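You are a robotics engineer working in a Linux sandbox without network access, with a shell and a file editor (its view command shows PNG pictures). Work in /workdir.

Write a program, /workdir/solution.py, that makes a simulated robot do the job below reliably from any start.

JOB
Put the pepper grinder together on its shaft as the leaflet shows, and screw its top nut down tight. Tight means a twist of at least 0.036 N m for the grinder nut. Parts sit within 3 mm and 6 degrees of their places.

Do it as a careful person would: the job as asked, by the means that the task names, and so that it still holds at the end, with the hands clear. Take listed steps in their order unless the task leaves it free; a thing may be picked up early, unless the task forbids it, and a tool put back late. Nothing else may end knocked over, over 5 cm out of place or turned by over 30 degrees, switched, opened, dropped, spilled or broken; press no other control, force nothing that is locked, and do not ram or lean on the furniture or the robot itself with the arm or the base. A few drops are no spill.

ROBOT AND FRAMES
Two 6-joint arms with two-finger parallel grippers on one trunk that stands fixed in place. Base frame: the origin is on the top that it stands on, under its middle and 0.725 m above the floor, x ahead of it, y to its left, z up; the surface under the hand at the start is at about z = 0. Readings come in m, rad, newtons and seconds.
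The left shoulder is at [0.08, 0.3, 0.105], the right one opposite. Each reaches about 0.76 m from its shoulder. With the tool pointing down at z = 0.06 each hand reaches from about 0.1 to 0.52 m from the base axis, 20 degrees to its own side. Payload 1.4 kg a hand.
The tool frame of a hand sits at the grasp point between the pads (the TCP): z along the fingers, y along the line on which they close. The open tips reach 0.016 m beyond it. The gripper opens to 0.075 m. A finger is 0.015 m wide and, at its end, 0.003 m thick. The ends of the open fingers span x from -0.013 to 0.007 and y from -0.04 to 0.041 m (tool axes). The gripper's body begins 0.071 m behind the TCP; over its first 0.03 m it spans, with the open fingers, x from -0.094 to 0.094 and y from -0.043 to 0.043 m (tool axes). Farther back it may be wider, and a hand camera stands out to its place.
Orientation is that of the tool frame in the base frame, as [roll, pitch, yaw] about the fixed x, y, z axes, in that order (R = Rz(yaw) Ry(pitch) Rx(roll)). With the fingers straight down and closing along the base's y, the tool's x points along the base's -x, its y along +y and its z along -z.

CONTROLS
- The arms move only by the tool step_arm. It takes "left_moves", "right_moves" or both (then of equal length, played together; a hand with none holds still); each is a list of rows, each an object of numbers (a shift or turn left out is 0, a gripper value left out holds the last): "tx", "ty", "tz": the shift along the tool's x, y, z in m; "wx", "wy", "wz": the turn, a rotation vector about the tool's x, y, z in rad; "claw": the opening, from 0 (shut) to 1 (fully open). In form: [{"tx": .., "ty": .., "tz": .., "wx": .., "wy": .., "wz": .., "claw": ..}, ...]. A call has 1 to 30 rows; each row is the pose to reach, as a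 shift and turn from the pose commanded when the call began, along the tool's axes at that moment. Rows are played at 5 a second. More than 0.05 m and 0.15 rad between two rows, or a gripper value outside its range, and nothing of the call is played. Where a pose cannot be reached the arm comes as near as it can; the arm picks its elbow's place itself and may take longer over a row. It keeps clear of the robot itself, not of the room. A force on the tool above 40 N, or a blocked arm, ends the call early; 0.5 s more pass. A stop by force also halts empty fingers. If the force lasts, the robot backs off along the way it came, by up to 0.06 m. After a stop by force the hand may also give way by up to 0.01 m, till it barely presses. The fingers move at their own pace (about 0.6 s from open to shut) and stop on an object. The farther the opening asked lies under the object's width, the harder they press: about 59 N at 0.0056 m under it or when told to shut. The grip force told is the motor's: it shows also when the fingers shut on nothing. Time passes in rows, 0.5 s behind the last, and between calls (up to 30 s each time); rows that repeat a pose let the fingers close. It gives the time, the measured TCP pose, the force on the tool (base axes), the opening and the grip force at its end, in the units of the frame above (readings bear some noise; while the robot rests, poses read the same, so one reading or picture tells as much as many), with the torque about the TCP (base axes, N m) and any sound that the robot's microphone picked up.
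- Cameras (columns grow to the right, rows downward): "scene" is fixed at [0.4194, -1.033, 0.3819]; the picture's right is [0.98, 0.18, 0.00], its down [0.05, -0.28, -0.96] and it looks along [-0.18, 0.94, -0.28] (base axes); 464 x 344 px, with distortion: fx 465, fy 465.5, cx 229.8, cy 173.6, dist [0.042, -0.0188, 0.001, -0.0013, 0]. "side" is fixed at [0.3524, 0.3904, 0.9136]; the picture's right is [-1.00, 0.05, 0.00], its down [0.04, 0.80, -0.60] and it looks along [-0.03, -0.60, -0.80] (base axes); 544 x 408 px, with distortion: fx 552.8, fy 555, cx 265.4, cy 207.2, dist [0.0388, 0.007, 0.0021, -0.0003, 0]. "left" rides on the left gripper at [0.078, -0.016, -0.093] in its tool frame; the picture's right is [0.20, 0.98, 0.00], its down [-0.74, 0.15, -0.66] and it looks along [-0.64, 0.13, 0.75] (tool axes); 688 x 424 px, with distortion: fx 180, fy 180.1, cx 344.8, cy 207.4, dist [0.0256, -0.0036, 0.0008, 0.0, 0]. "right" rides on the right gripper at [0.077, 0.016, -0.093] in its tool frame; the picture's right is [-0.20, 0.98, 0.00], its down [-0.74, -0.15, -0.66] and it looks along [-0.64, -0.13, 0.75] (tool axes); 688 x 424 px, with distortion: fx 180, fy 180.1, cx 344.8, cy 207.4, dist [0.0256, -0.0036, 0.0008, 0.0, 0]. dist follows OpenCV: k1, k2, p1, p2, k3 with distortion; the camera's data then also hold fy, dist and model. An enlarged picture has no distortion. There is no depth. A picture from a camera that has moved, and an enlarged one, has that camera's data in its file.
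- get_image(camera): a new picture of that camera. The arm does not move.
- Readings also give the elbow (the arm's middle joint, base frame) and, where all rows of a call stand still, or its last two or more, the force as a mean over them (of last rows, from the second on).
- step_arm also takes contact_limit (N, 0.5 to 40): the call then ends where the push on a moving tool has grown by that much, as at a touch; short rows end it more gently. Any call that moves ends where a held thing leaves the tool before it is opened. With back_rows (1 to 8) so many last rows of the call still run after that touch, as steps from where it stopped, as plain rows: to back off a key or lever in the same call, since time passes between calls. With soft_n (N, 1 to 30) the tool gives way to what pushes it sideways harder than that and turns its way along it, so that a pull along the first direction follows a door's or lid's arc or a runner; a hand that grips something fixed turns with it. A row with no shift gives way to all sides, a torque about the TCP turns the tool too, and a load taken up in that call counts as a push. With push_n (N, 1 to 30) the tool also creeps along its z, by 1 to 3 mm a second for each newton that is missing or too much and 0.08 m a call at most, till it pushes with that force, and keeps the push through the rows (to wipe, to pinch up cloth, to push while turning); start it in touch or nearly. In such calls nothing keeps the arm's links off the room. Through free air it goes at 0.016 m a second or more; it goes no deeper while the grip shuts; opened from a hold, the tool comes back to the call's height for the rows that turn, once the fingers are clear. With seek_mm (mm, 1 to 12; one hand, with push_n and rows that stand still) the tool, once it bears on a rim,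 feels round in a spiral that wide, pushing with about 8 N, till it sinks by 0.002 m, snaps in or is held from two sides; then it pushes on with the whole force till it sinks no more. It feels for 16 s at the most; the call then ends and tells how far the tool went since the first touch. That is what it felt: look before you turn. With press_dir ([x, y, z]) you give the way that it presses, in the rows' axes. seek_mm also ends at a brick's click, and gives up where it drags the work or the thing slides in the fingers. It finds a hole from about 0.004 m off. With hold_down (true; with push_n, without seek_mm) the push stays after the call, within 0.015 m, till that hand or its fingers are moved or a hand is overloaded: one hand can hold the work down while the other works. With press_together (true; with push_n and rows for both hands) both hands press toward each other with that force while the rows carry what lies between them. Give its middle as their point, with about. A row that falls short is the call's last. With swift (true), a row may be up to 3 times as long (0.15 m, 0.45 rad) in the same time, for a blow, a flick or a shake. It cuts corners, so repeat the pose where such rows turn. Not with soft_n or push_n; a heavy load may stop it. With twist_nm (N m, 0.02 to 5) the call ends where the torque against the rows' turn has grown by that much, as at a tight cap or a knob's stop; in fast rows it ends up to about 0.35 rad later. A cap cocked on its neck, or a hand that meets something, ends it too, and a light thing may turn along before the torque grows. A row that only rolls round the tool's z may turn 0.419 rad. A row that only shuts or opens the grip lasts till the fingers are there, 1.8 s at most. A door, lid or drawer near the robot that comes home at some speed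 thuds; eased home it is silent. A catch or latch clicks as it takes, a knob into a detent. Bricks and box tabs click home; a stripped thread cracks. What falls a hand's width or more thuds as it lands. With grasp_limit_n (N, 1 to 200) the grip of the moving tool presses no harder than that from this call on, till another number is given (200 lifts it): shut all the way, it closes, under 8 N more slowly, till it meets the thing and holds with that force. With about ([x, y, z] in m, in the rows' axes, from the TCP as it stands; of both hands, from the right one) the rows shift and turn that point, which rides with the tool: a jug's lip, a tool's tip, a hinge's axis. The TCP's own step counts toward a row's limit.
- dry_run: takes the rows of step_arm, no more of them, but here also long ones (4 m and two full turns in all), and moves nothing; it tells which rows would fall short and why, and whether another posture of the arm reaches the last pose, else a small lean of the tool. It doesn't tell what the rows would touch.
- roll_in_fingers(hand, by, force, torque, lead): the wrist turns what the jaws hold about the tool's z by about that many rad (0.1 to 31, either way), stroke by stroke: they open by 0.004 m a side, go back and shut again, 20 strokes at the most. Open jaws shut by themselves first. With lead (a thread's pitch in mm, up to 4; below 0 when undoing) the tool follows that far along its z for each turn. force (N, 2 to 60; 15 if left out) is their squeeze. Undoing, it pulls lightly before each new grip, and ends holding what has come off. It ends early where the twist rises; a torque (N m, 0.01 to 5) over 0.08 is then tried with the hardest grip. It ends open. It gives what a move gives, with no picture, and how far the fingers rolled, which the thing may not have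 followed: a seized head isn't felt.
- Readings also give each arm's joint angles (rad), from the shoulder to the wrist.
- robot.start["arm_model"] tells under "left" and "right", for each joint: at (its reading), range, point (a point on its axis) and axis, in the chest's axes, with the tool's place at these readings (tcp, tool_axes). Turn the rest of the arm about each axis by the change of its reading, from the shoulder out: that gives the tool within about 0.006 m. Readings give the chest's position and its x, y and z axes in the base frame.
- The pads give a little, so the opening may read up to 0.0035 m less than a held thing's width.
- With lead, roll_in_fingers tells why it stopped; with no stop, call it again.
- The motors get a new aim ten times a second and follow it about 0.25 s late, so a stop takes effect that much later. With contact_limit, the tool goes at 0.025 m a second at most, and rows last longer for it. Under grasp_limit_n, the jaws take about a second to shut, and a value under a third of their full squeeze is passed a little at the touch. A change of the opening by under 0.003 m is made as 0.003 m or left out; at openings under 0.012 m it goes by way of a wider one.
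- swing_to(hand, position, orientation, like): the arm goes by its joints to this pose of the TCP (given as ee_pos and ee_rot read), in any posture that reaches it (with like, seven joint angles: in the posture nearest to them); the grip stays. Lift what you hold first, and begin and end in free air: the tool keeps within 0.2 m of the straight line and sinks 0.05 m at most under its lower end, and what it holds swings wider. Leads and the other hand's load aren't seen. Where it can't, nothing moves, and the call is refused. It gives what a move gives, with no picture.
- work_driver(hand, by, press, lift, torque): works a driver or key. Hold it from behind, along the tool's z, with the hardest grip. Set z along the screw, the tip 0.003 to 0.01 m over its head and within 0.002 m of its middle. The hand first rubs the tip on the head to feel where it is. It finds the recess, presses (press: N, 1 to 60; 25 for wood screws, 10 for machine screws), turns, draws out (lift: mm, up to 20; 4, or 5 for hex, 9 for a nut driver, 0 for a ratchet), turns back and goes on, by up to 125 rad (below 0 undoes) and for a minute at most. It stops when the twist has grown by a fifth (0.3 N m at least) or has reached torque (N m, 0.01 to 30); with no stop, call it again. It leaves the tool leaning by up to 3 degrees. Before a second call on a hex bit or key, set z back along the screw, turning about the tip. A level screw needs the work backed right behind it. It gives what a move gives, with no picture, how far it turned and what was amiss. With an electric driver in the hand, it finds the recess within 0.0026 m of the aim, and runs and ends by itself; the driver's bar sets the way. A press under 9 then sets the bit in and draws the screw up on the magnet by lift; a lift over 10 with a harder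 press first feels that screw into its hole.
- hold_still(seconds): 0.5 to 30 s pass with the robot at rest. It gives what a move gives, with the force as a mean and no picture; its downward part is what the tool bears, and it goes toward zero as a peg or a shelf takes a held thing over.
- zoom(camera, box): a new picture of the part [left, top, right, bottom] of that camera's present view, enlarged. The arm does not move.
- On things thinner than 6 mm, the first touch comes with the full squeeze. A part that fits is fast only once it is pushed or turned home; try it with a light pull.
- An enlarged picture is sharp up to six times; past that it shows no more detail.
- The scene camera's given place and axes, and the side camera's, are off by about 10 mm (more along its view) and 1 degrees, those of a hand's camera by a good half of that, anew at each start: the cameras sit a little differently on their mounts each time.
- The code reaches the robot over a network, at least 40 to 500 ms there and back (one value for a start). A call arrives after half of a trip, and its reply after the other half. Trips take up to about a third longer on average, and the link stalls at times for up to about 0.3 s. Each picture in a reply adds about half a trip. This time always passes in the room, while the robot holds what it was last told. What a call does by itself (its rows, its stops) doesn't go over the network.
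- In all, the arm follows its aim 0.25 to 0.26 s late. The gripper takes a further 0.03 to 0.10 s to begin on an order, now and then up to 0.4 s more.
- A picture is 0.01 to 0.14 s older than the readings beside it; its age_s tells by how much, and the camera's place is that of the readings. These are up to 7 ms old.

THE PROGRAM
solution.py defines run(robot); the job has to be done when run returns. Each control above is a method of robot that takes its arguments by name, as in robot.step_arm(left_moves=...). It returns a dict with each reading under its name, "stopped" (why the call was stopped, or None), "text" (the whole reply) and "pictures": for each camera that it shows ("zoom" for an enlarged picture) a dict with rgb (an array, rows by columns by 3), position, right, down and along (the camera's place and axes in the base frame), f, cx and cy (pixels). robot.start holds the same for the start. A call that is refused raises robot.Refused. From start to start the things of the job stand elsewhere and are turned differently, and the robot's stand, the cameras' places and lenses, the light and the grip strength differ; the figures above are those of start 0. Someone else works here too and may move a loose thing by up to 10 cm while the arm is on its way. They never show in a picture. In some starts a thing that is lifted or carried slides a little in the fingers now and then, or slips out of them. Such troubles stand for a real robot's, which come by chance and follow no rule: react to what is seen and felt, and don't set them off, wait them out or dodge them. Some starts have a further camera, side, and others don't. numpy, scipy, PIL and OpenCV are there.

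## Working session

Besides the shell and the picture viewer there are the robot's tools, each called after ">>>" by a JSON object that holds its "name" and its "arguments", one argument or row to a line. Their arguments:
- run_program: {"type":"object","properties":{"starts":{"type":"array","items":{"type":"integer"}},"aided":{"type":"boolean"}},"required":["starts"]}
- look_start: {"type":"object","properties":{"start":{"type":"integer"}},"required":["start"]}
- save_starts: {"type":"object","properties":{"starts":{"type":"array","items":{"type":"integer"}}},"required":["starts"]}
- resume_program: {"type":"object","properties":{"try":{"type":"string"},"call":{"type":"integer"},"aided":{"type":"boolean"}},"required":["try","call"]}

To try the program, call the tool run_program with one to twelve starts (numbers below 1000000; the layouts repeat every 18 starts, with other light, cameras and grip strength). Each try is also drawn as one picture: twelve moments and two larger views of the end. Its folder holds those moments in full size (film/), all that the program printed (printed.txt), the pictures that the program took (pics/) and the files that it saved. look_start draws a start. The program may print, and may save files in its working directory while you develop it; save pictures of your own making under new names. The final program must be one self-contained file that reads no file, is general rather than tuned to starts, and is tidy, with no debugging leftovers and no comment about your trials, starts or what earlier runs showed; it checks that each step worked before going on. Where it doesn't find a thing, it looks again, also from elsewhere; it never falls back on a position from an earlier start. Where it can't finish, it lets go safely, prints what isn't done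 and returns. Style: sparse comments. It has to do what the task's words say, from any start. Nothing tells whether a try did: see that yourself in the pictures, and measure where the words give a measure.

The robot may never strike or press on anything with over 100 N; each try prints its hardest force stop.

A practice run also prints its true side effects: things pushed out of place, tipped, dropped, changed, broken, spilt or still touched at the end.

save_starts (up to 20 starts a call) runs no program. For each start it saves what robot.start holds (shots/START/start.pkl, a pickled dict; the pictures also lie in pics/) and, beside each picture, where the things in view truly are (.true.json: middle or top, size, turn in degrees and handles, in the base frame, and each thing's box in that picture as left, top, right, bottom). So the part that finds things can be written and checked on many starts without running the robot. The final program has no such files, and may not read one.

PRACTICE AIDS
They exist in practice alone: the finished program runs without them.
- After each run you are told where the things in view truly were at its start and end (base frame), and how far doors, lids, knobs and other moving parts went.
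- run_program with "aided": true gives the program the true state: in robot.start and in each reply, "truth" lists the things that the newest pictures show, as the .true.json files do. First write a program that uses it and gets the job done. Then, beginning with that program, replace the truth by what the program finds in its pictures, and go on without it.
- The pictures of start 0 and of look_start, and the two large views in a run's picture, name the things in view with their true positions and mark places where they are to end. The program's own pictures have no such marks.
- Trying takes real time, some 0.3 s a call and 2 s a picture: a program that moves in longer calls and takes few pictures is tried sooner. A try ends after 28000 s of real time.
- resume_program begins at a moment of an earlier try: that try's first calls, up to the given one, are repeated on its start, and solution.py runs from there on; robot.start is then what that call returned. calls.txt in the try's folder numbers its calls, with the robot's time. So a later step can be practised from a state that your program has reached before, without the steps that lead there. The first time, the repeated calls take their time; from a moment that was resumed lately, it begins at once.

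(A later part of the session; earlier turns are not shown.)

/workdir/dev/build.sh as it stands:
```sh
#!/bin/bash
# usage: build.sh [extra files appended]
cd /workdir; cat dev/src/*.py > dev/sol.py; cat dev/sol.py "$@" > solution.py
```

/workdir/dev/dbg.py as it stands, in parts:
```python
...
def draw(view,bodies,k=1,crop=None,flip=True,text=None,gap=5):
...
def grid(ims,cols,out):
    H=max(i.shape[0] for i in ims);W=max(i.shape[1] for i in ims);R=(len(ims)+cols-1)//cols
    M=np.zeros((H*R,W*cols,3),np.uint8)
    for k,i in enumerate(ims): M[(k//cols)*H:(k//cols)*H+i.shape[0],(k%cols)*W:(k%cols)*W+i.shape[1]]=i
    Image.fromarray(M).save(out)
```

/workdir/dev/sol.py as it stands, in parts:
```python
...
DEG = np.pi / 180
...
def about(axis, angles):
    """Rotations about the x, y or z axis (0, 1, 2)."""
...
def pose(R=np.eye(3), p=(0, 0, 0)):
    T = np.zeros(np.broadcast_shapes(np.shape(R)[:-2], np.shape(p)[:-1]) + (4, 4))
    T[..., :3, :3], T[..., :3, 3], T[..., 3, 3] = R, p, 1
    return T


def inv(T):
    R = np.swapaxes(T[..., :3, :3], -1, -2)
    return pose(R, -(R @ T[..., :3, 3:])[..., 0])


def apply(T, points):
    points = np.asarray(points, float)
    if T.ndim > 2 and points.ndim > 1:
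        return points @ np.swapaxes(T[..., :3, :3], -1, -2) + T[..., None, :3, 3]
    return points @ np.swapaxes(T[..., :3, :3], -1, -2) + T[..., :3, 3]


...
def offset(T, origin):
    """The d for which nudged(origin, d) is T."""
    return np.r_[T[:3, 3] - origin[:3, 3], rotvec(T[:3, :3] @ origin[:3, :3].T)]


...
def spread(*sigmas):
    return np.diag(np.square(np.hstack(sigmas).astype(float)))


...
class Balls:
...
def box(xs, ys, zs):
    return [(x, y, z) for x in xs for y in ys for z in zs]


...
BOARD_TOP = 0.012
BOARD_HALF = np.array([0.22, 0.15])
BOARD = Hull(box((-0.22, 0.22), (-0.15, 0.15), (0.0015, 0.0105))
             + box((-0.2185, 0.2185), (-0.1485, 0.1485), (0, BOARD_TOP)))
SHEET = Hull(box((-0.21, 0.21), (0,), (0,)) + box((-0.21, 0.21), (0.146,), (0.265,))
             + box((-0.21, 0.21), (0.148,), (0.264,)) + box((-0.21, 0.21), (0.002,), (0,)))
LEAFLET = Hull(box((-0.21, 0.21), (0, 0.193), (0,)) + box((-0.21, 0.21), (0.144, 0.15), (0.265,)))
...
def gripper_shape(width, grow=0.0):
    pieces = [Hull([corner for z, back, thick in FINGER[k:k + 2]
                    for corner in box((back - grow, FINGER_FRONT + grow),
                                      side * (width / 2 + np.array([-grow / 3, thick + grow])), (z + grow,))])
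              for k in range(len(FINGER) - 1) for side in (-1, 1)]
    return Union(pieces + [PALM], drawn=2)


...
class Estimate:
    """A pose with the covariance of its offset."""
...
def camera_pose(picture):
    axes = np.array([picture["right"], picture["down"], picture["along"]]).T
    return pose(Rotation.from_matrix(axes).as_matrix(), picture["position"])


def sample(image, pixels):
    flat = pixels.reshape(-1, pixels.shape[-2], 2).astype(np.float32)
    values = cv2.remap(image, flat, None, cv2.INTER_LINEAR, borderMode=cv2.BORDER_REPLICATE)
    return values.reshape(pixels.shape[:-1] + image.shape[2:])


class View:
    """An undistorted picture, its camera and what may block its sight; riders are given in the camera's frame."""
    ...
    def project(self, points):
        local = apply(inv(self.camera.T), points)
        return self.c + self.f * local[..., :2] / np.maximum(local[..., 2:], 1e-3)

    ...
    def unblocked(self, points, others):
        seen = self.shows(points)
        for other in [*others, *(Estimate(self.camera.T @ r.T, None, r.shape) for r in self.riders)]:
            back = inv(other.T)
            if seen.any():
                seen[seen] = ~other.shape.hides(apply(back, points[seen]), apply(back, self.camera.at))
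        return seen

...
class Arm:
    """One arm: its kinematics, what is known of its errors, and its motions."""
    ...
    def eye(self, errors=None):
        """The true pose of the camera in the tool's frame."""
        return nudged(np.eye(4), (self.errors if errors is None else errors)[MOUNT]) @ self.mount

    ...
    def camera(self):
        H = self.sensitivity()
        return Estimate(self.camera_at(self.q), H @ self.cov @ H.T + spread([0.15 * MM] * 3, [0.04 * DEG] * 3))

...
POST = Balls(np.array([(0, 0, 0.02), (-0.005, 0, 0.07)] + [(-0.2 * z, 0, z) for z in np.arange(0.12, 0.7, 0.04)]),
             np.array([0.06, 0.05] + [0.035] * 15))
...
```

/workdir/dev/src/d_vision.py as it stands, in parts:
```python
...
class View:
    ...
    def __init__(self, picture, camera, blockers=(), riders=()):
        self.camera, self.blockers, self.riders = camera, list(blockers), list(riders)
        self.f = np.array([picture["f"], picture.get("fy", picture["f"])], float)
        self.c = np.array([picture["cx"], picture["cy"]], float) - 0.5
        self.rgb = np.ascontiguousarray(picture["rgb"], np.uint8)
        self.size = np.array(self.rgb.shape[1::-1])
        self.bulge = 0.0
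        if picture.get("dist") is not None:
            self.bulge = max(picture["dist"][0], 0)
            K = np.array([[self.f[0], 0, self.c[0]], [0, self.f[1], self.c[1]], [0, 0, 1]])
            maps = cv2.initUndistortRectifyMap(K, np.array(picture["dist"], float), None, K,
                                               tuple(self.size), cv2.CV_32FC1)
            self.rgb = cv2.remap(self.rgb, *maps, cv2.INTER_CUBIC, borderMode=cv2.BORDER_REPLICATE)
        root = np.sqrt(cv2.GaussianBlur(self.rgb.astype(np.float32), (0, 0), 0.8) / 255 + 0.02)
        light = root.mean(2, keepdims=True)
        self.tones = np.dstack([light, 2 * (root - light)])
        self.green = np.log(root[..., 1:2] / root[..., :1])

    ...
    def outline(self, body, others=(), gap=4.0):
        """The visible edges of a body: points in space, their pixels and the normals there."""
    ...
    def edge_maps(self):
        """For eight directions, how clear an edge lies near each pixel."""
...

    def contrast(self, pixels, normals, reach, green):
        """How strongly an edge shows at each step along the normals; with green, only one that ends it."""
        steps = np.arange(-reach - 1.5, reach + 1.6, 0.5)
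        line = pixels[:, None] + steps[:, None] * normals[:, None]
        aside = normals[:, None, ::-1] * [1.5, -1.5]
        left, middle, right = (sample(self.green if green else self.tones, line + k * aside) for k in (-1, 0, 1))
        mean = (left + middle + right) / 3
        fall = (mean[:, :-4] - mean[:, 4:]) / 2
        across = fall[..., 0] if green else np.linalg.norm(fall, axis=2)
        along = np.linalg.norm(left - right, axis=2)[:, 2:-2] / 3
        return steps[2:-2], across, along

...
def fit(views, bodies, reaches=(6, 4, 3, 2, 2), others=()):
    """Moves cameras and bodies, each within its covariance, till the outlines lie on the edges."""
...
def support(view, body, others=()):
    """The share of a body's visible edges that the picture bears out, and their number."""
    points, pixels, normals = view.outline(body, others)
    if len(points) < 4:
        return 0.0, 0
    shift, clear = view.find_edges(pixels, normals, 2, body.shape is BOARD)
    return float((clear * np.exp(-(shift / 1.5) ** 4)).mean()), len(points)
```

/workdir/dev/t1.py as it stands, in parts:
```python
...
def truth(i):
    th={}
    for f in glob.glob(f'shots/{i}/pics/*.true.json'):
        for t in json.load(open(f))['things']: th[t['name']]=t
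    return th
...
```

View /workdir/dev/m.png

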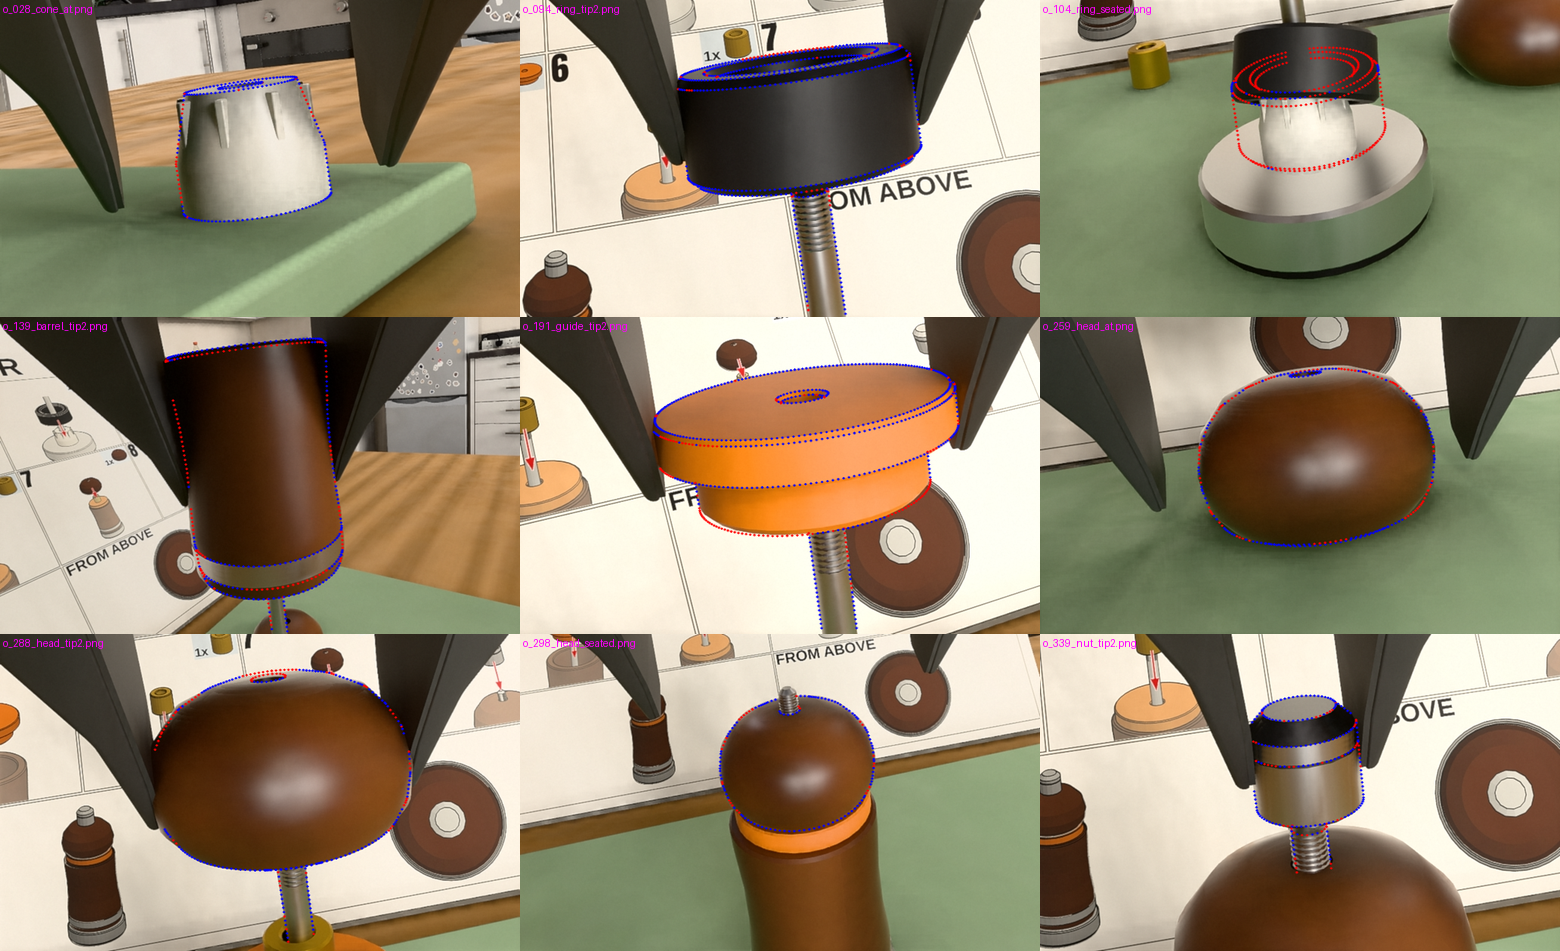

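```bash
cd /workdir && ls shots shots/0 shots/0/pics && python - <<'E'
import sys; sys.path.insert(0,'dev')
from t1 import *
ims=[]
for i in (1,3,6,8,12,14):
    s=pickle.load(open(f'shots/{i}/start.pkl','rb'))
    for c in ('right','left','scene','side'):
        if c in s['pictures']:
            im=s['pictures'][c]['rgb']; im=cv2.resize(im,(400,250),interpolation=cv2.INTER_AREA)
            ims.append(im[::-1,::-1] if c in('right','left') else im)
        else: ims.append(np.zeros((250,400,3),np.uint8))
dbg.grid(ims,4,'dev/m.png')
for i in range(18):
    th=truth(i); b=th['grinder board']; l=th['grinder leaflet']; B=pose(about(2,b['yaw']*DEG),b['centre'][:2]+[0])
    s=pickle.load(open(f'shots/{i}/start.pkl','rb'))
    print(i,list(s['pictures']),b['centre'][:2],b['yaw'],'leaf',apply(inv(B),l['centre'])[:2],l['yaw']-b['yaw'],' '.join('%s(%.0f,%.0f,%.0f|%d,%d)'%(k.split()[1][:3],*(apply(inv(B),t['centre'])*1e3),t['tilt'],t['yaw']-b['yaw']) for k,t in th.items() if k not in('grinder board','grinder leaflet','grinder foot') and (t['tilt'] or abs(apply(inv(B),t['centre'])[1])>.135 or abs(apply(inv(B),t['centre'])[0])>.205)))
E
```

```text
shots:
0
1
10
11
12
13
14
15
16
17
2
3
4
5
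6
7
8
9

shots/0:
pics
start.pkl

shots/0/pics:
000_left.json
000_left.png
000_left.true.json
000_right.json
000_right.png
000_right.true.json
000_scene.json
000_scene.png
000_scene.true.json
000_side.json
000_side.png
000_side.true.jsonTraceback (most recent call last):
  File "<stdin>", line 15, in <module>
  File "<stdin>", line 15, in <genexpr>
KeyError: 'tilt'
```

View /workdir/dev/m.png

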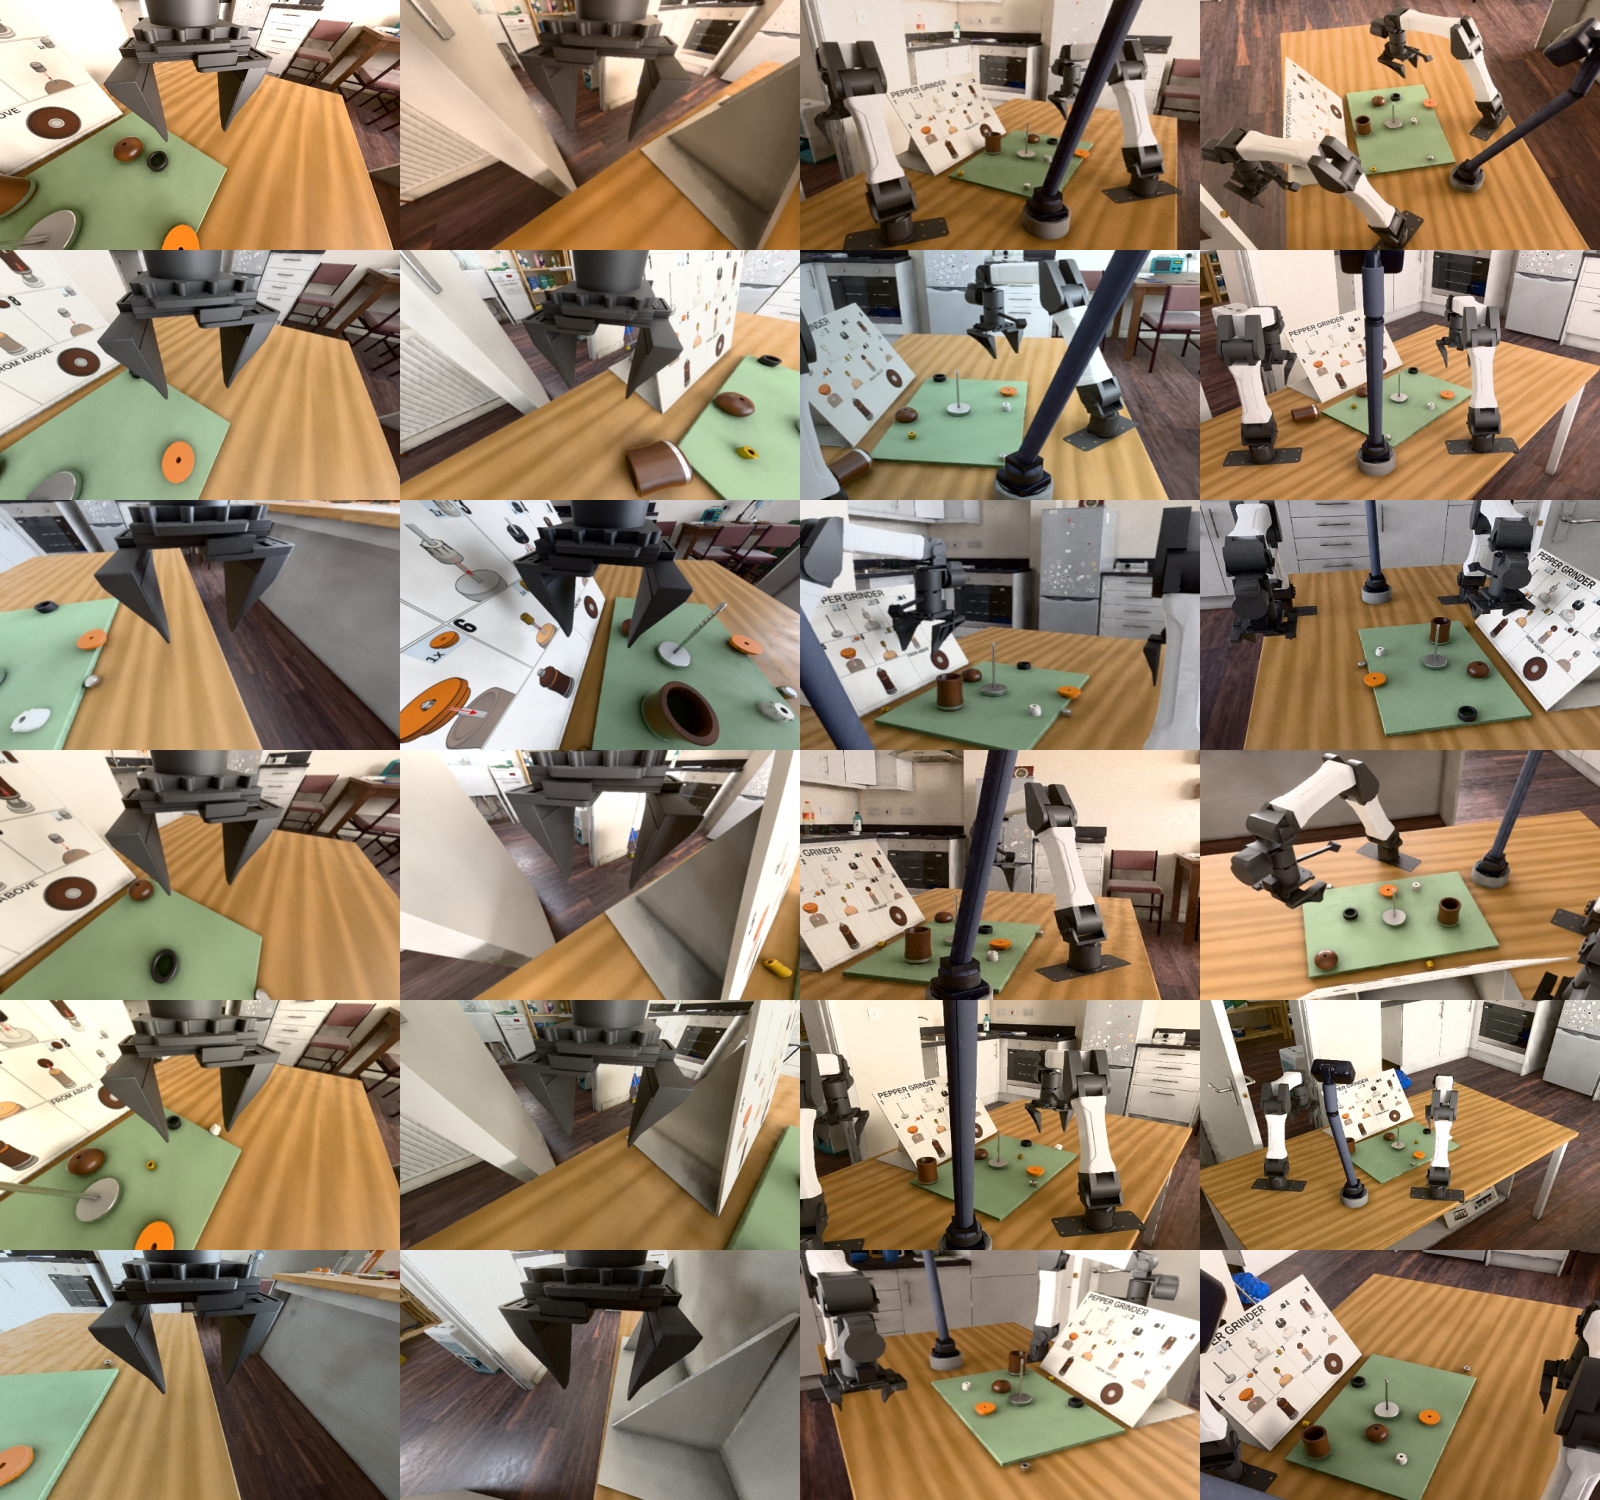

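>>> {"name": "save_starts", "arguments": {
  "starts": [18,19,20,21,22,23,24,25,26,27,28,29,30,31,32,33,34,35,36,37]
}}

```text
shots/18: start.pkl, pics/000_scene.true.json, pics/000_right.true.json, pics/000_left.true.json, pics/000_side.true.json
shots/19: start.pkl, pics/000_scene.true.json, pics/000_right.true.json, pics/000_left.true.json, pics/000_side.true.json
shots/20: start.pkl, pics/000_scene.true.json, pics/000_right.true.json, pics/000_left.true.json, pics/000_side.true.json
shots/21: start.pkl, pics/000_scene.true.json, pics/000_right.true.json, pics/000_left.true.json, pics/000_side.true.json
shots/22: start.pkl, pics/000_scene.true.json, pics/000_right.true.json, pics/000_left.true.json, pics/000_side.true.json
shots/23: start.pkl, pics/000_scene.true.json, pics/000_right.true.json, pics/000_left.true.json, pics/000_side.true.json
shots/24: start.pkl, pics/000_scene.true.json, pics/000_right.true.json, pics/000_left.true.json, pics/000_side.true.json
shots/25: start.pkl, pics/000_scene.true.json, pics/000_right.true.json, pics/000_left.true.json, pics/000_side.true.json
shots/26: start.pkl, pics/000_scene.true.json, pics/000_right.true.json, pics/000_left.true.json, pics/000_side.true.json
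shots/27: start.pkl, pics/000_scene.true.json, pics/000_right.true.json, pics/000_left.true.json, pics/000_side.true.json
shots/28: start.pkl, pics/000_scene.true.json, pics/000_right.true.json, pics/000_left.true.json, pics/000_side.true.json
shots/29: start.pkl, pics/000_scene.true.json, pics/000_right.true.json, pics/000_left.true.json, pics/000_side.true.json
shots/30: start.pkl, pics/000_scene.true.json, pics/000_right.true.json, pics/000_left.true.json, pics/000_side.true.json
shots/31: start.pkl, pics/000_scene.true.json, pics/000_right.true.json, pics/000_left.true.json, pics/000_side.true.json
shots/32: start.pkl, pics/000_scene.true.json, pics/000_right.true.json, pics/000_left.true.json, pics/000_side.true.json
shots/33: start.pkl, pics/000_scene.true.json, pics/000_right.true.json, pics/000_left.true.json, pics/000_side.true.json
shots/34: start.pkl, pics/000_scene.true.json, pics/000_right.true.json, pics/000_left.true.json, pics/000_side.true.json
shots/35: start.pkl, pics/000_scene.true.json, pics/000_right.true.json, pics/000_left.true.json, pics/000_side.true.json
shots/36: start.pkl, pics/000_scene.true.json, pics/000_right.true.json, pics/000_left.true.json, pics/000_side.true.json
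shots/37: start.pkl, pics/000_scene.true.json, pics/000_right.true.json, pics/000_left.true.json, pics/000_side.true.json
```

>>> {"name": "save_starts", "arguments": {
  "starts": [38,39,40,41,42,43,44,45,46,47,48,49,50,51,52,53,54,55,56,57]
}}

```text
shots/38: start.pkl, pics/000_scene.true.json, pics/000_right.true.json, pics/000_left.true.json, pics/000_side.true.json
shots/39: start.pkl, pics/000_scene.true.json, pics/000_right.true.json, pics/000_left.true.json, pics/000_side.true.json
shots/40: start.pkl, pics/000_scene.true.json, pics/000_right.true.json, pics/000_left.true.json, pics/000_side.true.json
shots/41: start.pkl, pics/000_scene.true.json, pics/000_right.true.json, pics/000_left.true.json, pics/000_side.true.json
shots/42: start.pkl, pics/000_scene.true.json, pics/000_right.true.json, pics/000_left.true.json, pics/000_side.true.json
shots/43: start.pkl, pics/000_scene.true.json, pics/000_right.true.json, pics/000_left.true.json, pics/000_side.true.json
shots/44: start.pkl, pics/000_scene.true.json, pics/000_right.true.json, pics/000_left.true.json, pics/000_side.true.json
shots/45: start.pkl, pics/000_scene.true.json, pics/000_right.true.json, pics/000_left.true.json, pics/000_side.true.json
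shots/46: start.pkl, pics/000_scene.true.json, pics/000_right.true.json, pics/000_left.true.json, pics/000_side.true.json
shots/47: start.pkl, pics/000_scene.true.json, pics/000_right.true.json, pics/000_left.true.json, pics/000_side.true.json
shots/48: start.pkl, pics/000_scene.true.json, pics/000_right.true.json, pics/000_left.true.json, pics/000_side.true.json
shots/49: start.pkl, pics/000_scene.true.json, pics/000_right.true.json, pics/000_left.true.json, pics/000_side.true.json
shots/50: start.pkl, pics/000_scene.true.json, pics/000_right.true.json, pics/000_left.true.json, pics/000_side.true.json
shots/51: start.pkl, pics/000_scene.true.json, pics/000_right.true.json, pics/000_left.true.json, pics/000_side.true.json
shots/52: start.pkl, pics/000_scene.true.json, pics/000_right.true.json, pics/000_left.true.json, pics/000_side.true.json
shots/53: start.pkl, pics/000_scene.true.json, pics/000_right.true.json, pics/000_left.true.json, pics/000_side.true.json
shots/54: start.pkl, pics/000_scene.true.json, pics/000_right.true.json, pics/000_left.true.json, pics/000_side.true.json
shots/55: start.pkl, pics/000_scene.true.json, pics/000_right.true.json, pics/000_left.true.json, pics/000_side.true.json
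shots/56: start.pkl, pics/000_scene.true.json, pics/000_right.true.json, pics/000_left.true.json, pics/000_side.true.json
shots/57: start.pkl, pics/000_scene.true.json, pics/000_right.true.json, pics/000_left.true.json, pics/000_side.true.json
```

>>> {"name": "save_starts", "arguments": {
  "starts": [58,59,60,61,62,63,64,65,66,67,68,69,70,71,72,73,74,75,76,77]
}}

```text
shots/58: start.pkl, pics/000_scene.true.json, pics/000_right.true.json, pics/000_left.true.json, pics/000_side.true.json
shots/59: start.pkl, pics/000_scene.true.json, pics/000_right.true.json, pics/000_left.true.json, pics/000_side.true.json
shots/60: start.pkl, pics/000_scene.true.json, pics/000_right.true.json, pics/000_left.true.json, pics/000_side.true.json
shots/61: start.pkl, pics/000_scene.true.json, pics/000_right.true.json, pics/000_left.true.json, pics/000_side.true.json
shots/62: start.pkl, pics/000_scene.true.json, pics/000_right.true.json, pics/000_left.true.json, pics/000_side.true.json
shots/63: start.pkl, pics/000_scene.true.json, pics/000_right.true.json, pics/000_left.true.json, pics/000_side.true.json
shots/64: start.pkl, pics/000_scene.true.json, pics/000_right.true.json, pics/000_left.true.json, pics/000_side.true.json
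shots/65: start.pkl, pics/000_scene.true.json, pics/000_right.true.json, pics/000_left.true.json, pics/000_side.true.json
shots/66: start.pkl, pics/000_scene.true.json, pics/000_right.true.json, pics/000_left.true.json, pics/000_side.true.json
shots/67: start.pkl, pics/000_scene.true.json, pics/000_right.true.json, pics/000_left.true.json, pics/000_side.true.json
shots/68: start.pkl, pics/000_scene.true.json, pics/000_right.true.json, pics/000_left.true.json, pics/000_side.true.json
shots/69: start.pkl, pics/000_scene.true.json, pics/000_right.true.json, pics/000_left.true.json, pics/000_side.true.json
shots/70: start.pkl, pics/000_scene.true.json, pics/000_right.true.json, pics/000_left.true.json, pics/000_side.true.json
shots/71: start.pkl, pics/000_scene.true.json, pics/000_right.true.json, pics/000_left.true.json, pics/000_side.true.json
shots/72: start.pkl, pics/000_scene.true.json, pics/000_right.true.json, pics/000_left.true.json, pics/000_side.true.json
shots/73: start.pkl, pics/000_scene.true.json, pics/000_right.true.json, pics/000_left.true.json, pics/000_side.true.json
shots/74: start.pkl, pics/000_scene.true.json, pics/000_right.true.json, pics/000_left.true.json, pics/000_side.true.json
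shots/75: start.pkl, pics/000_scene.true.json, pics/000_right.true.json, pics/000_left.true.json, pics/000_side.true.json
shots/76: start.pkl, pics/000_scene.true.json, pics/000_right.true.json, pics/000_left.true.json, pics/000_side.true.json
shots/77: start.pkl, pics/000_scene.true.json, pics/000_right.true.json, pics/000_left.true.json, pics/000_side.true.json
```

```bash
cd /workdir && python - <<'E'
import sys; sys.path.insert(0,'dev')
from t1 import *
for i in list(range(18))+[24,26,27,30,31,32,33,34,44,45]:
    th=truth(i); b=th['grinder board']; l=th['grinder leaflet']; B=pose(about(2,b['yaw']*DEG),b['centre'][:2]+[0])
    print(i,b['centre'][:2],b['yaw'],'leaf',apply(inv(B),l['centre'])[:2],l['yaw']-b['yaw'],' '.join('%s(%.0f,%.0f,%.0f|%d,%d)'%(k.split()[1][:3],*(apply(inv(B),t['centre'])*1e3),t.get('tilt',-1),t.get('yaw',0)-b['yaw']) for k,t in th.items() if k not in('grinder board','grinder leaflet','grinder foot') and (t.get('tilt',1) or abs(apply(inv(B),t['centre'])[1])>.135 or abs(apply(inv(B),t['centre'])[0])>.205)))
print(truth(8)['drive collar'],truth(9)['drive collar'],truth(14)['drive collar'],truth(3)['grinder barrel'],truth(9)['grinder nut'],sep='\n')
s=pickle.load(open(f'shots/0/start.pkl','rb')); print(s['pictures']['scene'].keys(), s['text'][:600])
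E
```

```text
0 [0.325, -0.17] -45.0 leaf [0.017 0.283] -2.0 rin(209,64,21|0,128) nut(75,-137,21|0,-134) roo(-444,573,296|-1,45)
1 [0.325, -0.099] -45.0 leaf [-0.013  0.276] -2.0 gui(86,-141,20|0,113) col(-209,115,20|0,-30) roo(-444,573,296|-1,45)
2 [0.29, -0.134] -45.0 leaf [0.034 0.279] -3.0 gui(262,-81,8|0,-26) nut(165,-161,9|0,-48)
3 [0.325, -0.099] -45.0 leaf [0.037 0.292] -1.0 bar(-271,162,25|90,65) roo(-444,573,296|-1,45)
4 [0.361, -0.134] -45.0 leaf [0.016 0.273] -1.0 
5 [0.361, -0.205] -45.0 leaf [0.    0.284] 0.0 rin(160,144,21|0,210)
6 [0.45, 0.06] 0.0 leaf [-0.001  0.289] -1.0 gui(51,-144,20|0,-88) col(-175,160,8|0,-141) nut(-34,-164,9|0,-99)
7 [0.396, -0.17] -45.0 leaf [-0.066  0.271] 1.0 col(-121,144,20|0,14) nut(241,-95,9|0,-50)
8 [0.29, -0.134] -45.0 leaf [0.    0.286] -2.0 col(-46,172,8|90,-2) nut(144,-161,9|0,66)
9 [0.396, -0.24] -45.0 leaf [0.    0.284] 0.0 con(110,-162,10|0,16) gui(206,-48,20|0,58) col(-158,170,8|90,181) nut(183,-199,9|90,178) roo(-444,573,296|-1,45)
10 [0.396, -0.24] -45.0 leaf [-0.013  0.286] 0.0 hea(125,142,28|0,195) nut(-209,-117,21|0,110) roo(-444,573,296|-1,45)
11 [0.31, -0.05] -90.0 leaf [-0.038  0.281] -3.0 gui(269,-47,8|0,232)
12 [0.361, -0.134] -45.0 leaf [0.042 0.278] 3.0 con(233,-76,15|39,-1) nut(-46,-136,21|0,-1) roo(-445,572,296|-1,45)
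13 [0.45, 0.06] 0.0 leaf [0.037 0.286] -1.0 gui(87,-162,15|25,-146) nut(-39,-178,9|180,-132)
14 [0.35, 0.06] 0.0 leaf [0.004 0.283] -2.0 col(-106,166,8|90,0) nut(248,-116,9|180,-101) roo(-444,573,296|-1,0)
15 [0.361, -0.205] -45.0 leaf [0.    0.284] 0.0 rin(165,158,17|30,1) gui(130,-147,20|0,0) col(-159,145,20|0,-48) roo(-445,572,296|-1,45)
16 [0.431, -0.205] -45.0 leaf [0.064 0.272] 0.0 bar(-271,33,26|90,-95)
17 [0.35, 0.06] 0.0 leaf [0.065 0.293] -1.0 con(-50,-166,10|0,139) gui(130,-140,20|0,-140)
24 [0.45, 0.06] 0.0 leaf [-0.001  0.289] -1.0 gui(51,-144,20|0,-88) col(-175,160,8|0,-141) nut(-34,-164,9|0,-99)
26 [0.29, -0.134] -45.0 leaf [0.    0.286] -2.0 col(-46,172,8|90,-2) nut(144,-161,9|0,66) roo(-444,573,296|-1,45)
27 [0.396, -0.24] -45.0 leaf [0.    0.284] 0.0 con(110,-162,10|0,16) gui(206,-48,20|0,58) col(-158,170,8|90,181) nut(183,-199,9|90,178) roo(-444,573,296|-1,45)
30 [0.361, -0.134] -45.0 leaf [0.042 0.278] 3.0 con(233,-76,15|39,-1) nut(-46,-136,21|0,-1) lea(-455,273,-212|0,0)
31 [0.45, 0.06] 0.0 leaf [0.037 0.286] -1.0 gui(87,-162,15|25,-146) nut(-39,-178,9|180,-132)
32 [0.35, 0.06] 0.0 leaf [0.005 0.288] -2.0 col(-106,166,8|90,0) nut(248,-116,9|180,-101) roo(-444,573,296|-1,0)
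33 [0.361, -0.205] -45.0 leaf [0.    0.284] 0.0 rin(165,158,17|30,1) gui(130,-147,20|0,0) col(-159,145,20|0,-48)
34 [0.431, -0.205] -45.0 leaf [0.064 0.272] 0.0 bar(-271,33,26|90,-95) roo(-444,573,296|-1,45)
44 [0.29, -0.134] -45.0 leaf [0.    0.286] -2.0 col(-46,172,8|90,-2) nut(144,-161,9|0,66)
45 [0.396, -0.24] -45.0 leaf [0.    0.284] 0.0 con(110,-162,10|0,16) gui(206,-48,20|0,58) col(-158,170,8|90,181) nut(183,-199,9|90,178) roo(-444,573,296|-1,45)
{'name': 'drive collar', 'centre': [0.379, 0.02, 0.008], 'size': [0.016, 0.016, 0.016], 'yaw': -47.0, 'tilt': 90, 'foot_top_z': [-0.002, 0.018], 'box': [14, 39, 62, 71]}
{'name': 'drive collar', 'centre': [0.405, -0.008, 0.008], 'size': [0.016, 0.016, 0.016], 'yaw': 136.0, 'tilt': 90, 'foot_top_z': [-0.004, 0.019], 'box': [27, 92, 68, 117]}
{'name': 'drive collar', 'centre': [0.244, 0.226, 0.008], 'size': [0.016, 0.016, 0.016], 'yaw': 0.0, 'tilt': 90, 'foot_top_z': [-0.002, 0.018]}
{'name': 'grinder barrel', 'centre': [0.248, 0.207, 0.025], 'size': [0.052, 0.052, 0.075], 'yaw': 20.0, 'tilt': 90, 'foot_top_z': [-0.012, 0.062], 'box': [182, 1, 302, 104]}
{'name': 'grinder nut', 'centre': [0.385, -0.51, 0.009], 'size': [0.018, 0.018, 0.017], 'yaw': 133.0, 'tilt': 90, 'foot_top_z': [-0.004, 0.022]}
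dict_keys(['position', 'right', 'down', 'along', 'f', 'cx', 'cy', 'fy', 'dist', 'model', 'age_s', 'rgb']) clock: 0.0
left_ee_pos: [0.3984, 0.298, 0.131]
left_ee_rot: [-3.138, 0.002, -3.14]
left_force: [0.2, 0.5, -0.1]
left_wrist_torque: [-0.02, 0.03, -0.01]
left_width: 0.0749
left_finger_force: 0.1
left_joint angles: [0.003, 0.435, 0.0, 1.269, 1.436, 1.567, 0.007]
left_elbow: [0.1908, 0.2989, 0.344]
right_ee_pos: [0.3993, -0.2978, 0.1305]
right_ee_rot: [3.138, 0.005, 3.14]
right_force: [-0.2, 0.1, -0.4]
right_wrist_torque: [0.01, 0.01, 0.02]
right_width: 0.0749
right_finger_force: 0.0
right_joint angles: [0.003, 0.435, 0.0, 1.271, 1.431, 1.567, 0.007]
right_elbow: [0.1911, -0.2989, 0.344]
chest po
```

```bash
cd /workdir
cat > dev/t8.py <<'E'
from t1 import *
import matplotlib; matplotlib.use('Agg')
E
python -c "import matplotlib" ; cat > dev/t8.py <<'E'
from t1 import *
def tb(i):
    th=truth(i); b=th['grinder board']; l=th['grinder leaflet']
    return pose(about(2,b['yaw']*DEG),b['centre'][:2]+[0]), pose(about(2,l['yaw']*DEG),l['centre'][:2]+[0])@pose(p=[0,-.0965,0])
if __name__=='__main__':
  out={'board':[],'wood':[],'leaf':[]}
  for i in range(78):
    s=pickle.load(open(f'shots/{i}/start.pkl','rb')); B,L=tb(i); rnd=np.random.default_rng(0)
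    for c,p in s['pictures'].items():
        v=View(p,Estimate(camera_pose(p))); bl=[Estimate(L,None,LEAFLET)]
        for k,P in (('board',apply(B,rnd.uniform([-.18,-.11,.012],[.18,.11,.012],(300,3)))),('wood',apply(B,rnd.uniform([-.18,-.26,0],[.18,-.19,0],(300,3)))),('leaf',apply(L,np.outer(rnd.uniform(.1,.9,300),[0,.144,.266])+np.outer(rnd.uniform(-.18,.18,300),[1,0,0])))):
            ok=v.unblocked(P,bl if k!='leaf' else [])
            if k=='leaf' and (v.camera.at-L[:3,3])@(L[:3,:3]@[0,-.265,.146])<0: continue
            if ok.sum()>150:
                col=sample(v.rgb,v.project(P[ok])[None])[0].astype(float); col=col[col.sum(1)>=np.percentile(col.sum(1),50)]; out[k].append(np.r_[np.median(col,0),i])
  for k,a in out.items():
    a=np.array(a); gr=np.log((a[:,1]+5)/(a[:,0]+5)); gb=np.log((a[:,1]+5)/(a[:,2]+5)); q=[0,2,10,50,90,98,100]
    print(k,len(a),'\n G/R',np.percentile(gr,q),'\n G/B',np.percentile(gb,q),'\n sum',np.percentile(gr+gb,q),'\n 2gr+gb',np.percentile(2*gr+gb,q),'\n G',np.percentile(a[:,1],q))
E
python dev/t8.py
```

```text
board 209 
 G/R [0.03  0.052 0.086 0.131 0.181 0.22  0.32 ] 
 G/B [0.107 0.13  0.177 0.227 0.292 0.321 0.343] 
 sum [0.186 0.273 0.313 0.367 0.413 0.439 0.45 ] 
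 2gr+gb [0.245 0.331 0.419 0.503 0.564 0.621 0.77 ] 
 G [111.   120.96 141.   172.   209.   233.36 251.  ]
wood 176 
 G/R [-0.372 -0.348 -0.32  -0.26  -0.133 -0.01   0.061] 
 G/B [-0.273 -0.006  0.218  0.44   0.591  0.633  0.702] 
 sum [-0.212 -0.022  0.036  0.186  0.287  0.338  0.481] 
 2gr+gb [-0.276 -0.225 -0.165 -0.075  0.013  0.135  0.366] 
 G [ 46.    87.75 114.25 150.   194.75 232.75 249.  ]
leaf 193 
 G/R [-0.366 -0.112 -0.061 -0.012  0.01   0.054  0.123] 
 G/B [-0.044 -0.021  0.     0.044  0.09   0.14   0.614] 
 sum [-0.038 -0.019 -0.002  0.027  0.057  0.092  0.248] 
 2gr+gb [-0.119 -0.104 -0.054  0.008  0.055  0.112  0.246] 
 G [ 95.   132.12 214.   238.   254.9  255.   255.  ]Traceback (most recent call last):
  File "<string>", line 1, in <module>
    import matplotlib
ModuleNotFoundError: No module named 'matplotlib'
```

```bash
cd /workdir && python - <<'E'
import re
s=open('dev/src/d_vision.py').read()
s=s.replace('''    def contrast(self, pixels''','''    def clarity(self, pixels, normals):
        """How clear an edge with these normals lies near each pixel (0 to 1)."""
        bins = np.round(np.arctan2(normals[..., 1], normals[..., 0]) * 8 / np.pi).astype(int) % 8
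        x, y = np.moveaxis(np.clip(np.round(pixels), 0, self.size - 1).astype(int), -1, 0)
        return self.edge_maps[bins, y, x]

    def colours(self, points):
        """The logarithms of green over red, of green over blue and of green itself where these points show."""
        r, g, b = np.moveaxis(np.log(sample(self.smooth, self.project(points)) + 5), -1, 0)
        return np.stack([g - r, g - b, g], -1)

    def contrast(self, pixels''')
s=s.replace('''        root = np.sqrt(cv2.GaussianBlur(self.rgb.astype(np.float32), (0, 0), 0.8) / 255 + 0.02)
''','''        self.smooth = cv2.GaussianBlur(self.rgb.astype(np.float32), (0, 0), 0.8)
        root = np.sqrt(self.smooth / 255 + 0.02)
''')
open('dev/src/d_vision.py','w').write(s)
E
cat > dev/src/g0_board.py <<'E'


def grid(xs, ys, z=0.0):
    return np.dstack([*np.meshgrid(xs, ys), np.full((len(ys), len(xs)), z)])


def is_green(colours):
    return (colours[..., 0] > 0) & (colours[..., 0] + colours[..., 1] > 0.2) & (colours[..., 2] > 3.6)


def is_wood(colours):
    return (colours[..., 0] < -0.08) & (colours[..., 1] > 0.2)


def is_paper(colours):
    return (np.abs(colours[..., :2]).sum(-1) < 0.2) & (colours[..., 2] > 4.6)


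def find_board(views):
    """The board, from the green that these views show; their cameras are corrected with it."""
    cell = 0.005
    points = grid(np.arange(-0.1, 1.0, cell), np.arange(-0.75, 0.75, cell), BOARD_TOP)
    votes = np.zeros(points.shape[:2], np.float32)
    for view in views:
        colours = view.colours(points)
        seen = view.unblocked(points.reshape(-1, 3), view.blockers).reshape(votes.shape)
        votes += seen * (1.1 * is_green(colours) - 0.9 * is_wood(colours) - 0.1)
    span = np.arange(-66, 67) * cell
    best = (-np.inf, None)
    for turn in np.arange(-90, 90, 2) * DEG:
        outside = (np.abs(grid(span, span) @ about(2, turn))[..., :2] - BOARD_HALF).max(2)
        kernel = np.where(outside < 0, 1, -0.5 * (outside < 0.05)).astype(np.float32)
        score = cv2.filter2D(np.clip(votes, -1.5, 1.5), -1, kernel, borderType=cv2.BORDER_CONSTANT)
        if score.max() > best[0]:
            best = (score.max(), pose(about(2, turn), points.reshape(-1, 3)[score.argmax()] * [1, 1, 0]))
    board = Estimate(best[1], spread(0.015, 0.015, 0, 0, 0, 3 * DEG), BOARD)
    fit(views, [board], (30, 24, 18, 14, 10, 7, 5, 3, 2, 2))
    return Estimate(board.T, None, BOARD)


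def find_leaflet(views, board):
    """The leaflet, which stands by one of the board's sides and faces it."""
    steps = np.array(box(np.arange(-0.12, 0.121, 0.005), np.arange(0.01, 0.071, 0.005), np.arange(-6, 7) * DEG))
    moves = pose(about(2, steps[:, 2]), steps * [1, 1, 0])
    sheet = np.array([(x, 0.146 * up, 0.265 * up) for x in np.linspace(-0.2, 0.2, 9) for up in np.linspace(0.1, 0.9, 5)])
    best = (-np.inf, None)
    for k in range(4):
        side = board.T @ pose(about(2, k * np.pi / 2)) @ pose(p=[0, BOARD_HALF[1 - k % 2], 0])
        guess, score = Estimate(side @ pose(p=[0, 0.04, 0]), None, SHEET), np.zeros(len(moves))
        for view in views:
            points, _, normals = view.outline(guess, gap=8)
            if len(points):
                moved = apply(side @ moves @ inv(guess.T), points)
                score += view.clarity(view.project(moved), normals).sum(1) / max(len(points), 40)
            moved = apply(side @ moves, sheet)
            seen = view.unblocked(apply(guess.T, sheet), view.blockers)
            colours = view.colours(moved)
            score += (seen * (1.0 * is_paper(colours) - is_wood(colours) - is_green(colours))).mean(1)
        if score.max() > best[0]:
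            best = (score.max(), side @ moves[score.argmax()])
    return Estimate(best[1], spread(0.01, 0.01, 0, 0, 0, 2 * DEG), SHEET)
E
dev/build.sh; cat > dev/t9.py <<'E'
from t8 import *
def views_of(r,arms):
    balls=[Estimate(np.eye(4),None,Balls(*a.balls(a.q,a.width,coarse=True))) for a in arms]; post=Estimate(np.eye(4),None,POST); V=[]
    for c,p in r.start['pictures'].items():
        if c in('left','right'):
            a=arms[c=='left']; V.append(View(p,a.camera(),[balls[c!='left'],post],[Estimate(inv(a.eye()),None,gripper_shape(a.width,.0006))]))
        else: V.append(View(p,Estimate(camera_pose(p),spread([.012]*3,[DEG]*3)),balls+[post]))
    return V
if __name__=='__main__':
  ims=[]
  for i in map(int,sys.argv[1:]):
    r=R(); r.start=pickle.load(open(f'shots/{i}/start.pkl','rb')); B,L=tb(i); arms=[Arm(r,s) for s in('right','left')]; t=time.time()
    V=views_of(r,arms); b=find_board(V); d=offset(b.T,B); d[5]=(d[5]+np.pi/2)%np.pi-np.pi/2; sup=[support(v,b) for v in V]
    l=find_leaflet(V,b); e0=offset(inv(b.T)@l.T,inv(B)@L)
    for v in V: v.camera.cov=v.camera.cov*4
    fit(V,[b,l],(6,4,3,2,2))
    if (b.T[:3,0]@B[:3,0])<0: b.T=b.T@pose(about(2,np.pi))
    e=offset(inv(b.T)@l.T,inv(B)@L)
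    print(i,'board %5.1f %5.1f %5.1f'%(d[0]*1e3,d[1]*1e3,d[5]/DEG),' '.join('%s %.2f/%3d'%(c[:2],*s) for c,s in zip(r.start['pictures'],sup)),'leaf %5.1f %5.1f %5.1f'%(e[0]*1e3,e[1]*1e3,e[5]/DEG),'t %.1f'%(time.time()-t),'<<<' if max(abs(d[0]),abs(d[1]),abs(e[0]),abs(e[1]))>.015 else '')
    ims+=[cv2.resize(dbg.draw(v,[b,l],flip=False),(480,320),interpolation=cv2.INTER_AREA) for v in V]
  dbg.grid(ims[:16],4,'dev/m.png')
E
python dev/t9.py $(seq 0 35)
```

```text
0 board  -9.7   6.1   0.2 sc 0.81/173 ri 0.81/182 le 0.00/  0 si 0.82/186 leaf   3.8   0.0  -0.2 t 2.1 
1 board   4.5  -7.9  -0.4 sc 0.66/ 94 ri 0.82/155 le 0.00/  0 si 0.80/133 leaf  -0.2  -0.9   0.0 t 2.0 
2 board  -5.9   5.6   0.1 sc 0.77/153 ri 0.86/170 le 0.00/  0 si 0.85/188 leaf   1.6   1.3   0.0 t 1.8 
3 board   1.0   0.9   0.3 sc 0.76/142 ri 0.86/151 le 0.76/138 si 0.83/112 leaf   2.1   0.6   0.3 t 2.0 
4 board   4.2   0.3  -0.2 sc 0.76/157 ri 0.82/156 le 0.87/126 si 0.87/119 leaf  -0.5   1.3  -0.2 t 1.9 
5 board   3.5  -2.1   0.2 sc 0.73/ 78 ri 0.77/178 le 0.00/  0 si 0.77/165 leaf   1.7   0.9   0.0 t 1.9 
6 board  -1.8  -5.9   0.2 sc 0.69/181 ri 0.68/145 le 0.75/151 si 0.80/207 leaf   2.0  -0.7   0.1 t 1.8 
7 board   3.2  -0.7  -0.1 sc 0.75/108 ri 0.77/162 le 0.85/130 si 0.85/187 leaf  -7.7   2.0   0.5 t 1.9 
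8 board  -4.0  -1.9   0.2 sc 0.73/153 ri 0.77/212 le 0.00/  0 si 0.84/180 leaf   0.7  -2.1   0.5 t 1.8 
9 board   6.3  -4.8  -0.4 sc 0.74/106 ri 0.74/ 74 le 0.00/  0 si 0.81/184 leaf  -0.3   1.7  -0.2 t 1.9 
10 board  -1.6   2.6  -0.1 sc 0.75/127 ri 0.80/172 le 0.00/  0 si 0.81/ 83 leaf   2.4   1.8   0.5 t 1.8 
11 board  -3.2  -0.8   0.1 sc 0.82/137 ri 0.85/165 le 0.59/145 si 0.78/158 leaf   2.9   1.7  -0.1 t 1.7 
12 board   3.8  -7.7   0.0 sc 0.79/106 ri 0.83/161 le 0.85/133 si 0.87/ 71 leaf  -2.2   1.0   0.2 t 1.9 
13 board  -8.9  -5.1   0.4 sc 0.67/123 ri 0.70/137 le 0.69/151 si 0.76/206 leaf   0.8  -1.7   0.3 t 1.7 
14 board  -3.2   4.2  -0.3 sc 0.81/175 ri 0.84/154 le 0.03/109 si 0.84/184 leaf   0.8   0.1   0.1 t 1.7 
15 board  19.4  10.9   0.9 sc 0.69/116 ri 0.63/166 le 0.01/ 24 si 0.81/ 53 leaf  -0.5   1.0  -0.4 t 1.9 <<<
16 board   0.2   0.6  -0.1 sc 0.75/ 92 ri 0.82/155 le 0.89/ 75 si 0.81/178 leaf   2.0  -1.7  -0.1 t 1.9 
17 board  -1.5   5.4   0.0 sc 0.74/142 ri 0.83/150 le 0.70/173 si 0.79/207 leaf   1.6  -0.8   0.3 t 1.9 
18 board  -3.9   6.6   0.4 sc 0.79/132 ri 0.80/181 le 0.00/  0 si 0.76/116 leaf  -0.1   0.4  -0.2 t 1.9 
19 board  -4.1  -2.9   0.2 sc 0.67/ 80 ri 0.86/159 le 0.00/  0 si 0.80/189 leaf  -4.2   0.9   0.1 t 1.9 
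20 board  -6.5  -3.6  -0.7 sc 0.74/151 ri 0.83/180 le 0.00/  0 si 0.85/197 leaf   2.0  -0.4  -0.2 t 1.9 
21 board   3.8  -2.4   0.3 sc 0.75/108 ri 0.85/153 le 0.77/141 si 0.82/212 leaf   9.4   2.3  -0.1 t 2.0 
22 board  -0.3  -0.1  -0.4 sc 0.80/174 ri 0.81/165 le 0.86/102 si 0.77/194 leaf  -0.8   5.5  -0.1 t 2.0 
23 board  -4.8  -0.9  -0.1 sc 0.82/ 89 ri 0.78/174 le 0.89/ 69 si 0.81/190 leaf  -2.3  -0.6   0.0 t 2.0 
24 board  -4.1  -3.2   0.3 sc 0.77/186 ri 0.68/137 le 0.75/151 si 0.80/192 leaf   3.2  -0.2   0.1 t 1.9 
25 board  -1.0  -1.6  -0.2 sc 0.83/166 ri 0.78/159 le 0.85/127 si 0.77/106 leaf  -0.6   2.7  -0.4 t 2.1 
26 board  -4.4  -1.9  -0.2 sc 0.75/155 ri 0.76/206 le 0.00/  0 si 0.82/174 leaf   1.4   0.3   0.4 t 2.0 
27 board   7.9  -9.3  -0.3 sc 0.78/186 ri 0.73/ 74 le 0.89/ 58 si 0.80/194 leaf  -1.6   0.7   0.2 t 2.0 
28 board   6.2  -4.5  -0.4 sc 0.78/148 ri 0.78/164 le 0.82/ 15 si 0.82/ 99 leaf   3.3   1.1   0.7 t 1.9 
29 board   4.0  -6.9   0.5 sc 0.71/109 ri 0.86/169 le 0.61/143 si 0.82/206 leaf   8.9  -0.5   0.0 t 1.8 
30 board  -5.4  -1.5   0.4 sc 0.77/147 ri 0.85/163 le 0.86/134 si 0.87/119 leaf  -0.7   3.5  -0.8 t 2.1 
31 board  -5.1  -1.4  -0.1 sc 0.69/182 ri 0.76/135 le 0.70/151 si 0.75/200 leaf   0.4  -0.3   0.4 t 1.9 
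32 board   7.8  -3.3  -0.0 sc 0.79/186 ri 0.82/156 le 0.01/128 si 0.82/203 leaf   0.3   0.3   0.1 t 1.9 
33 board   6.0  10.9   0.6 sc 0.74/ 90 ri 0.76/189 le 0.42/ 49 si 0.76/147 leaf   1.9   0.3  -0.2 t 1.9 
34 board  -1.1  -3.9  -0.3 sc 0.77/ 90 ri 0.84/162 le 0.85/ 73 si 0.85/129 leaf   1.2  -0.2  -0.1 t 2.1 
35 board  -2.7   0.9   0.3 sc 0.73/163 ri 0.82/149 le 0.70/173 si 0.78/193 leaf   1.8  -0.9   0.1 t 2.0 
```

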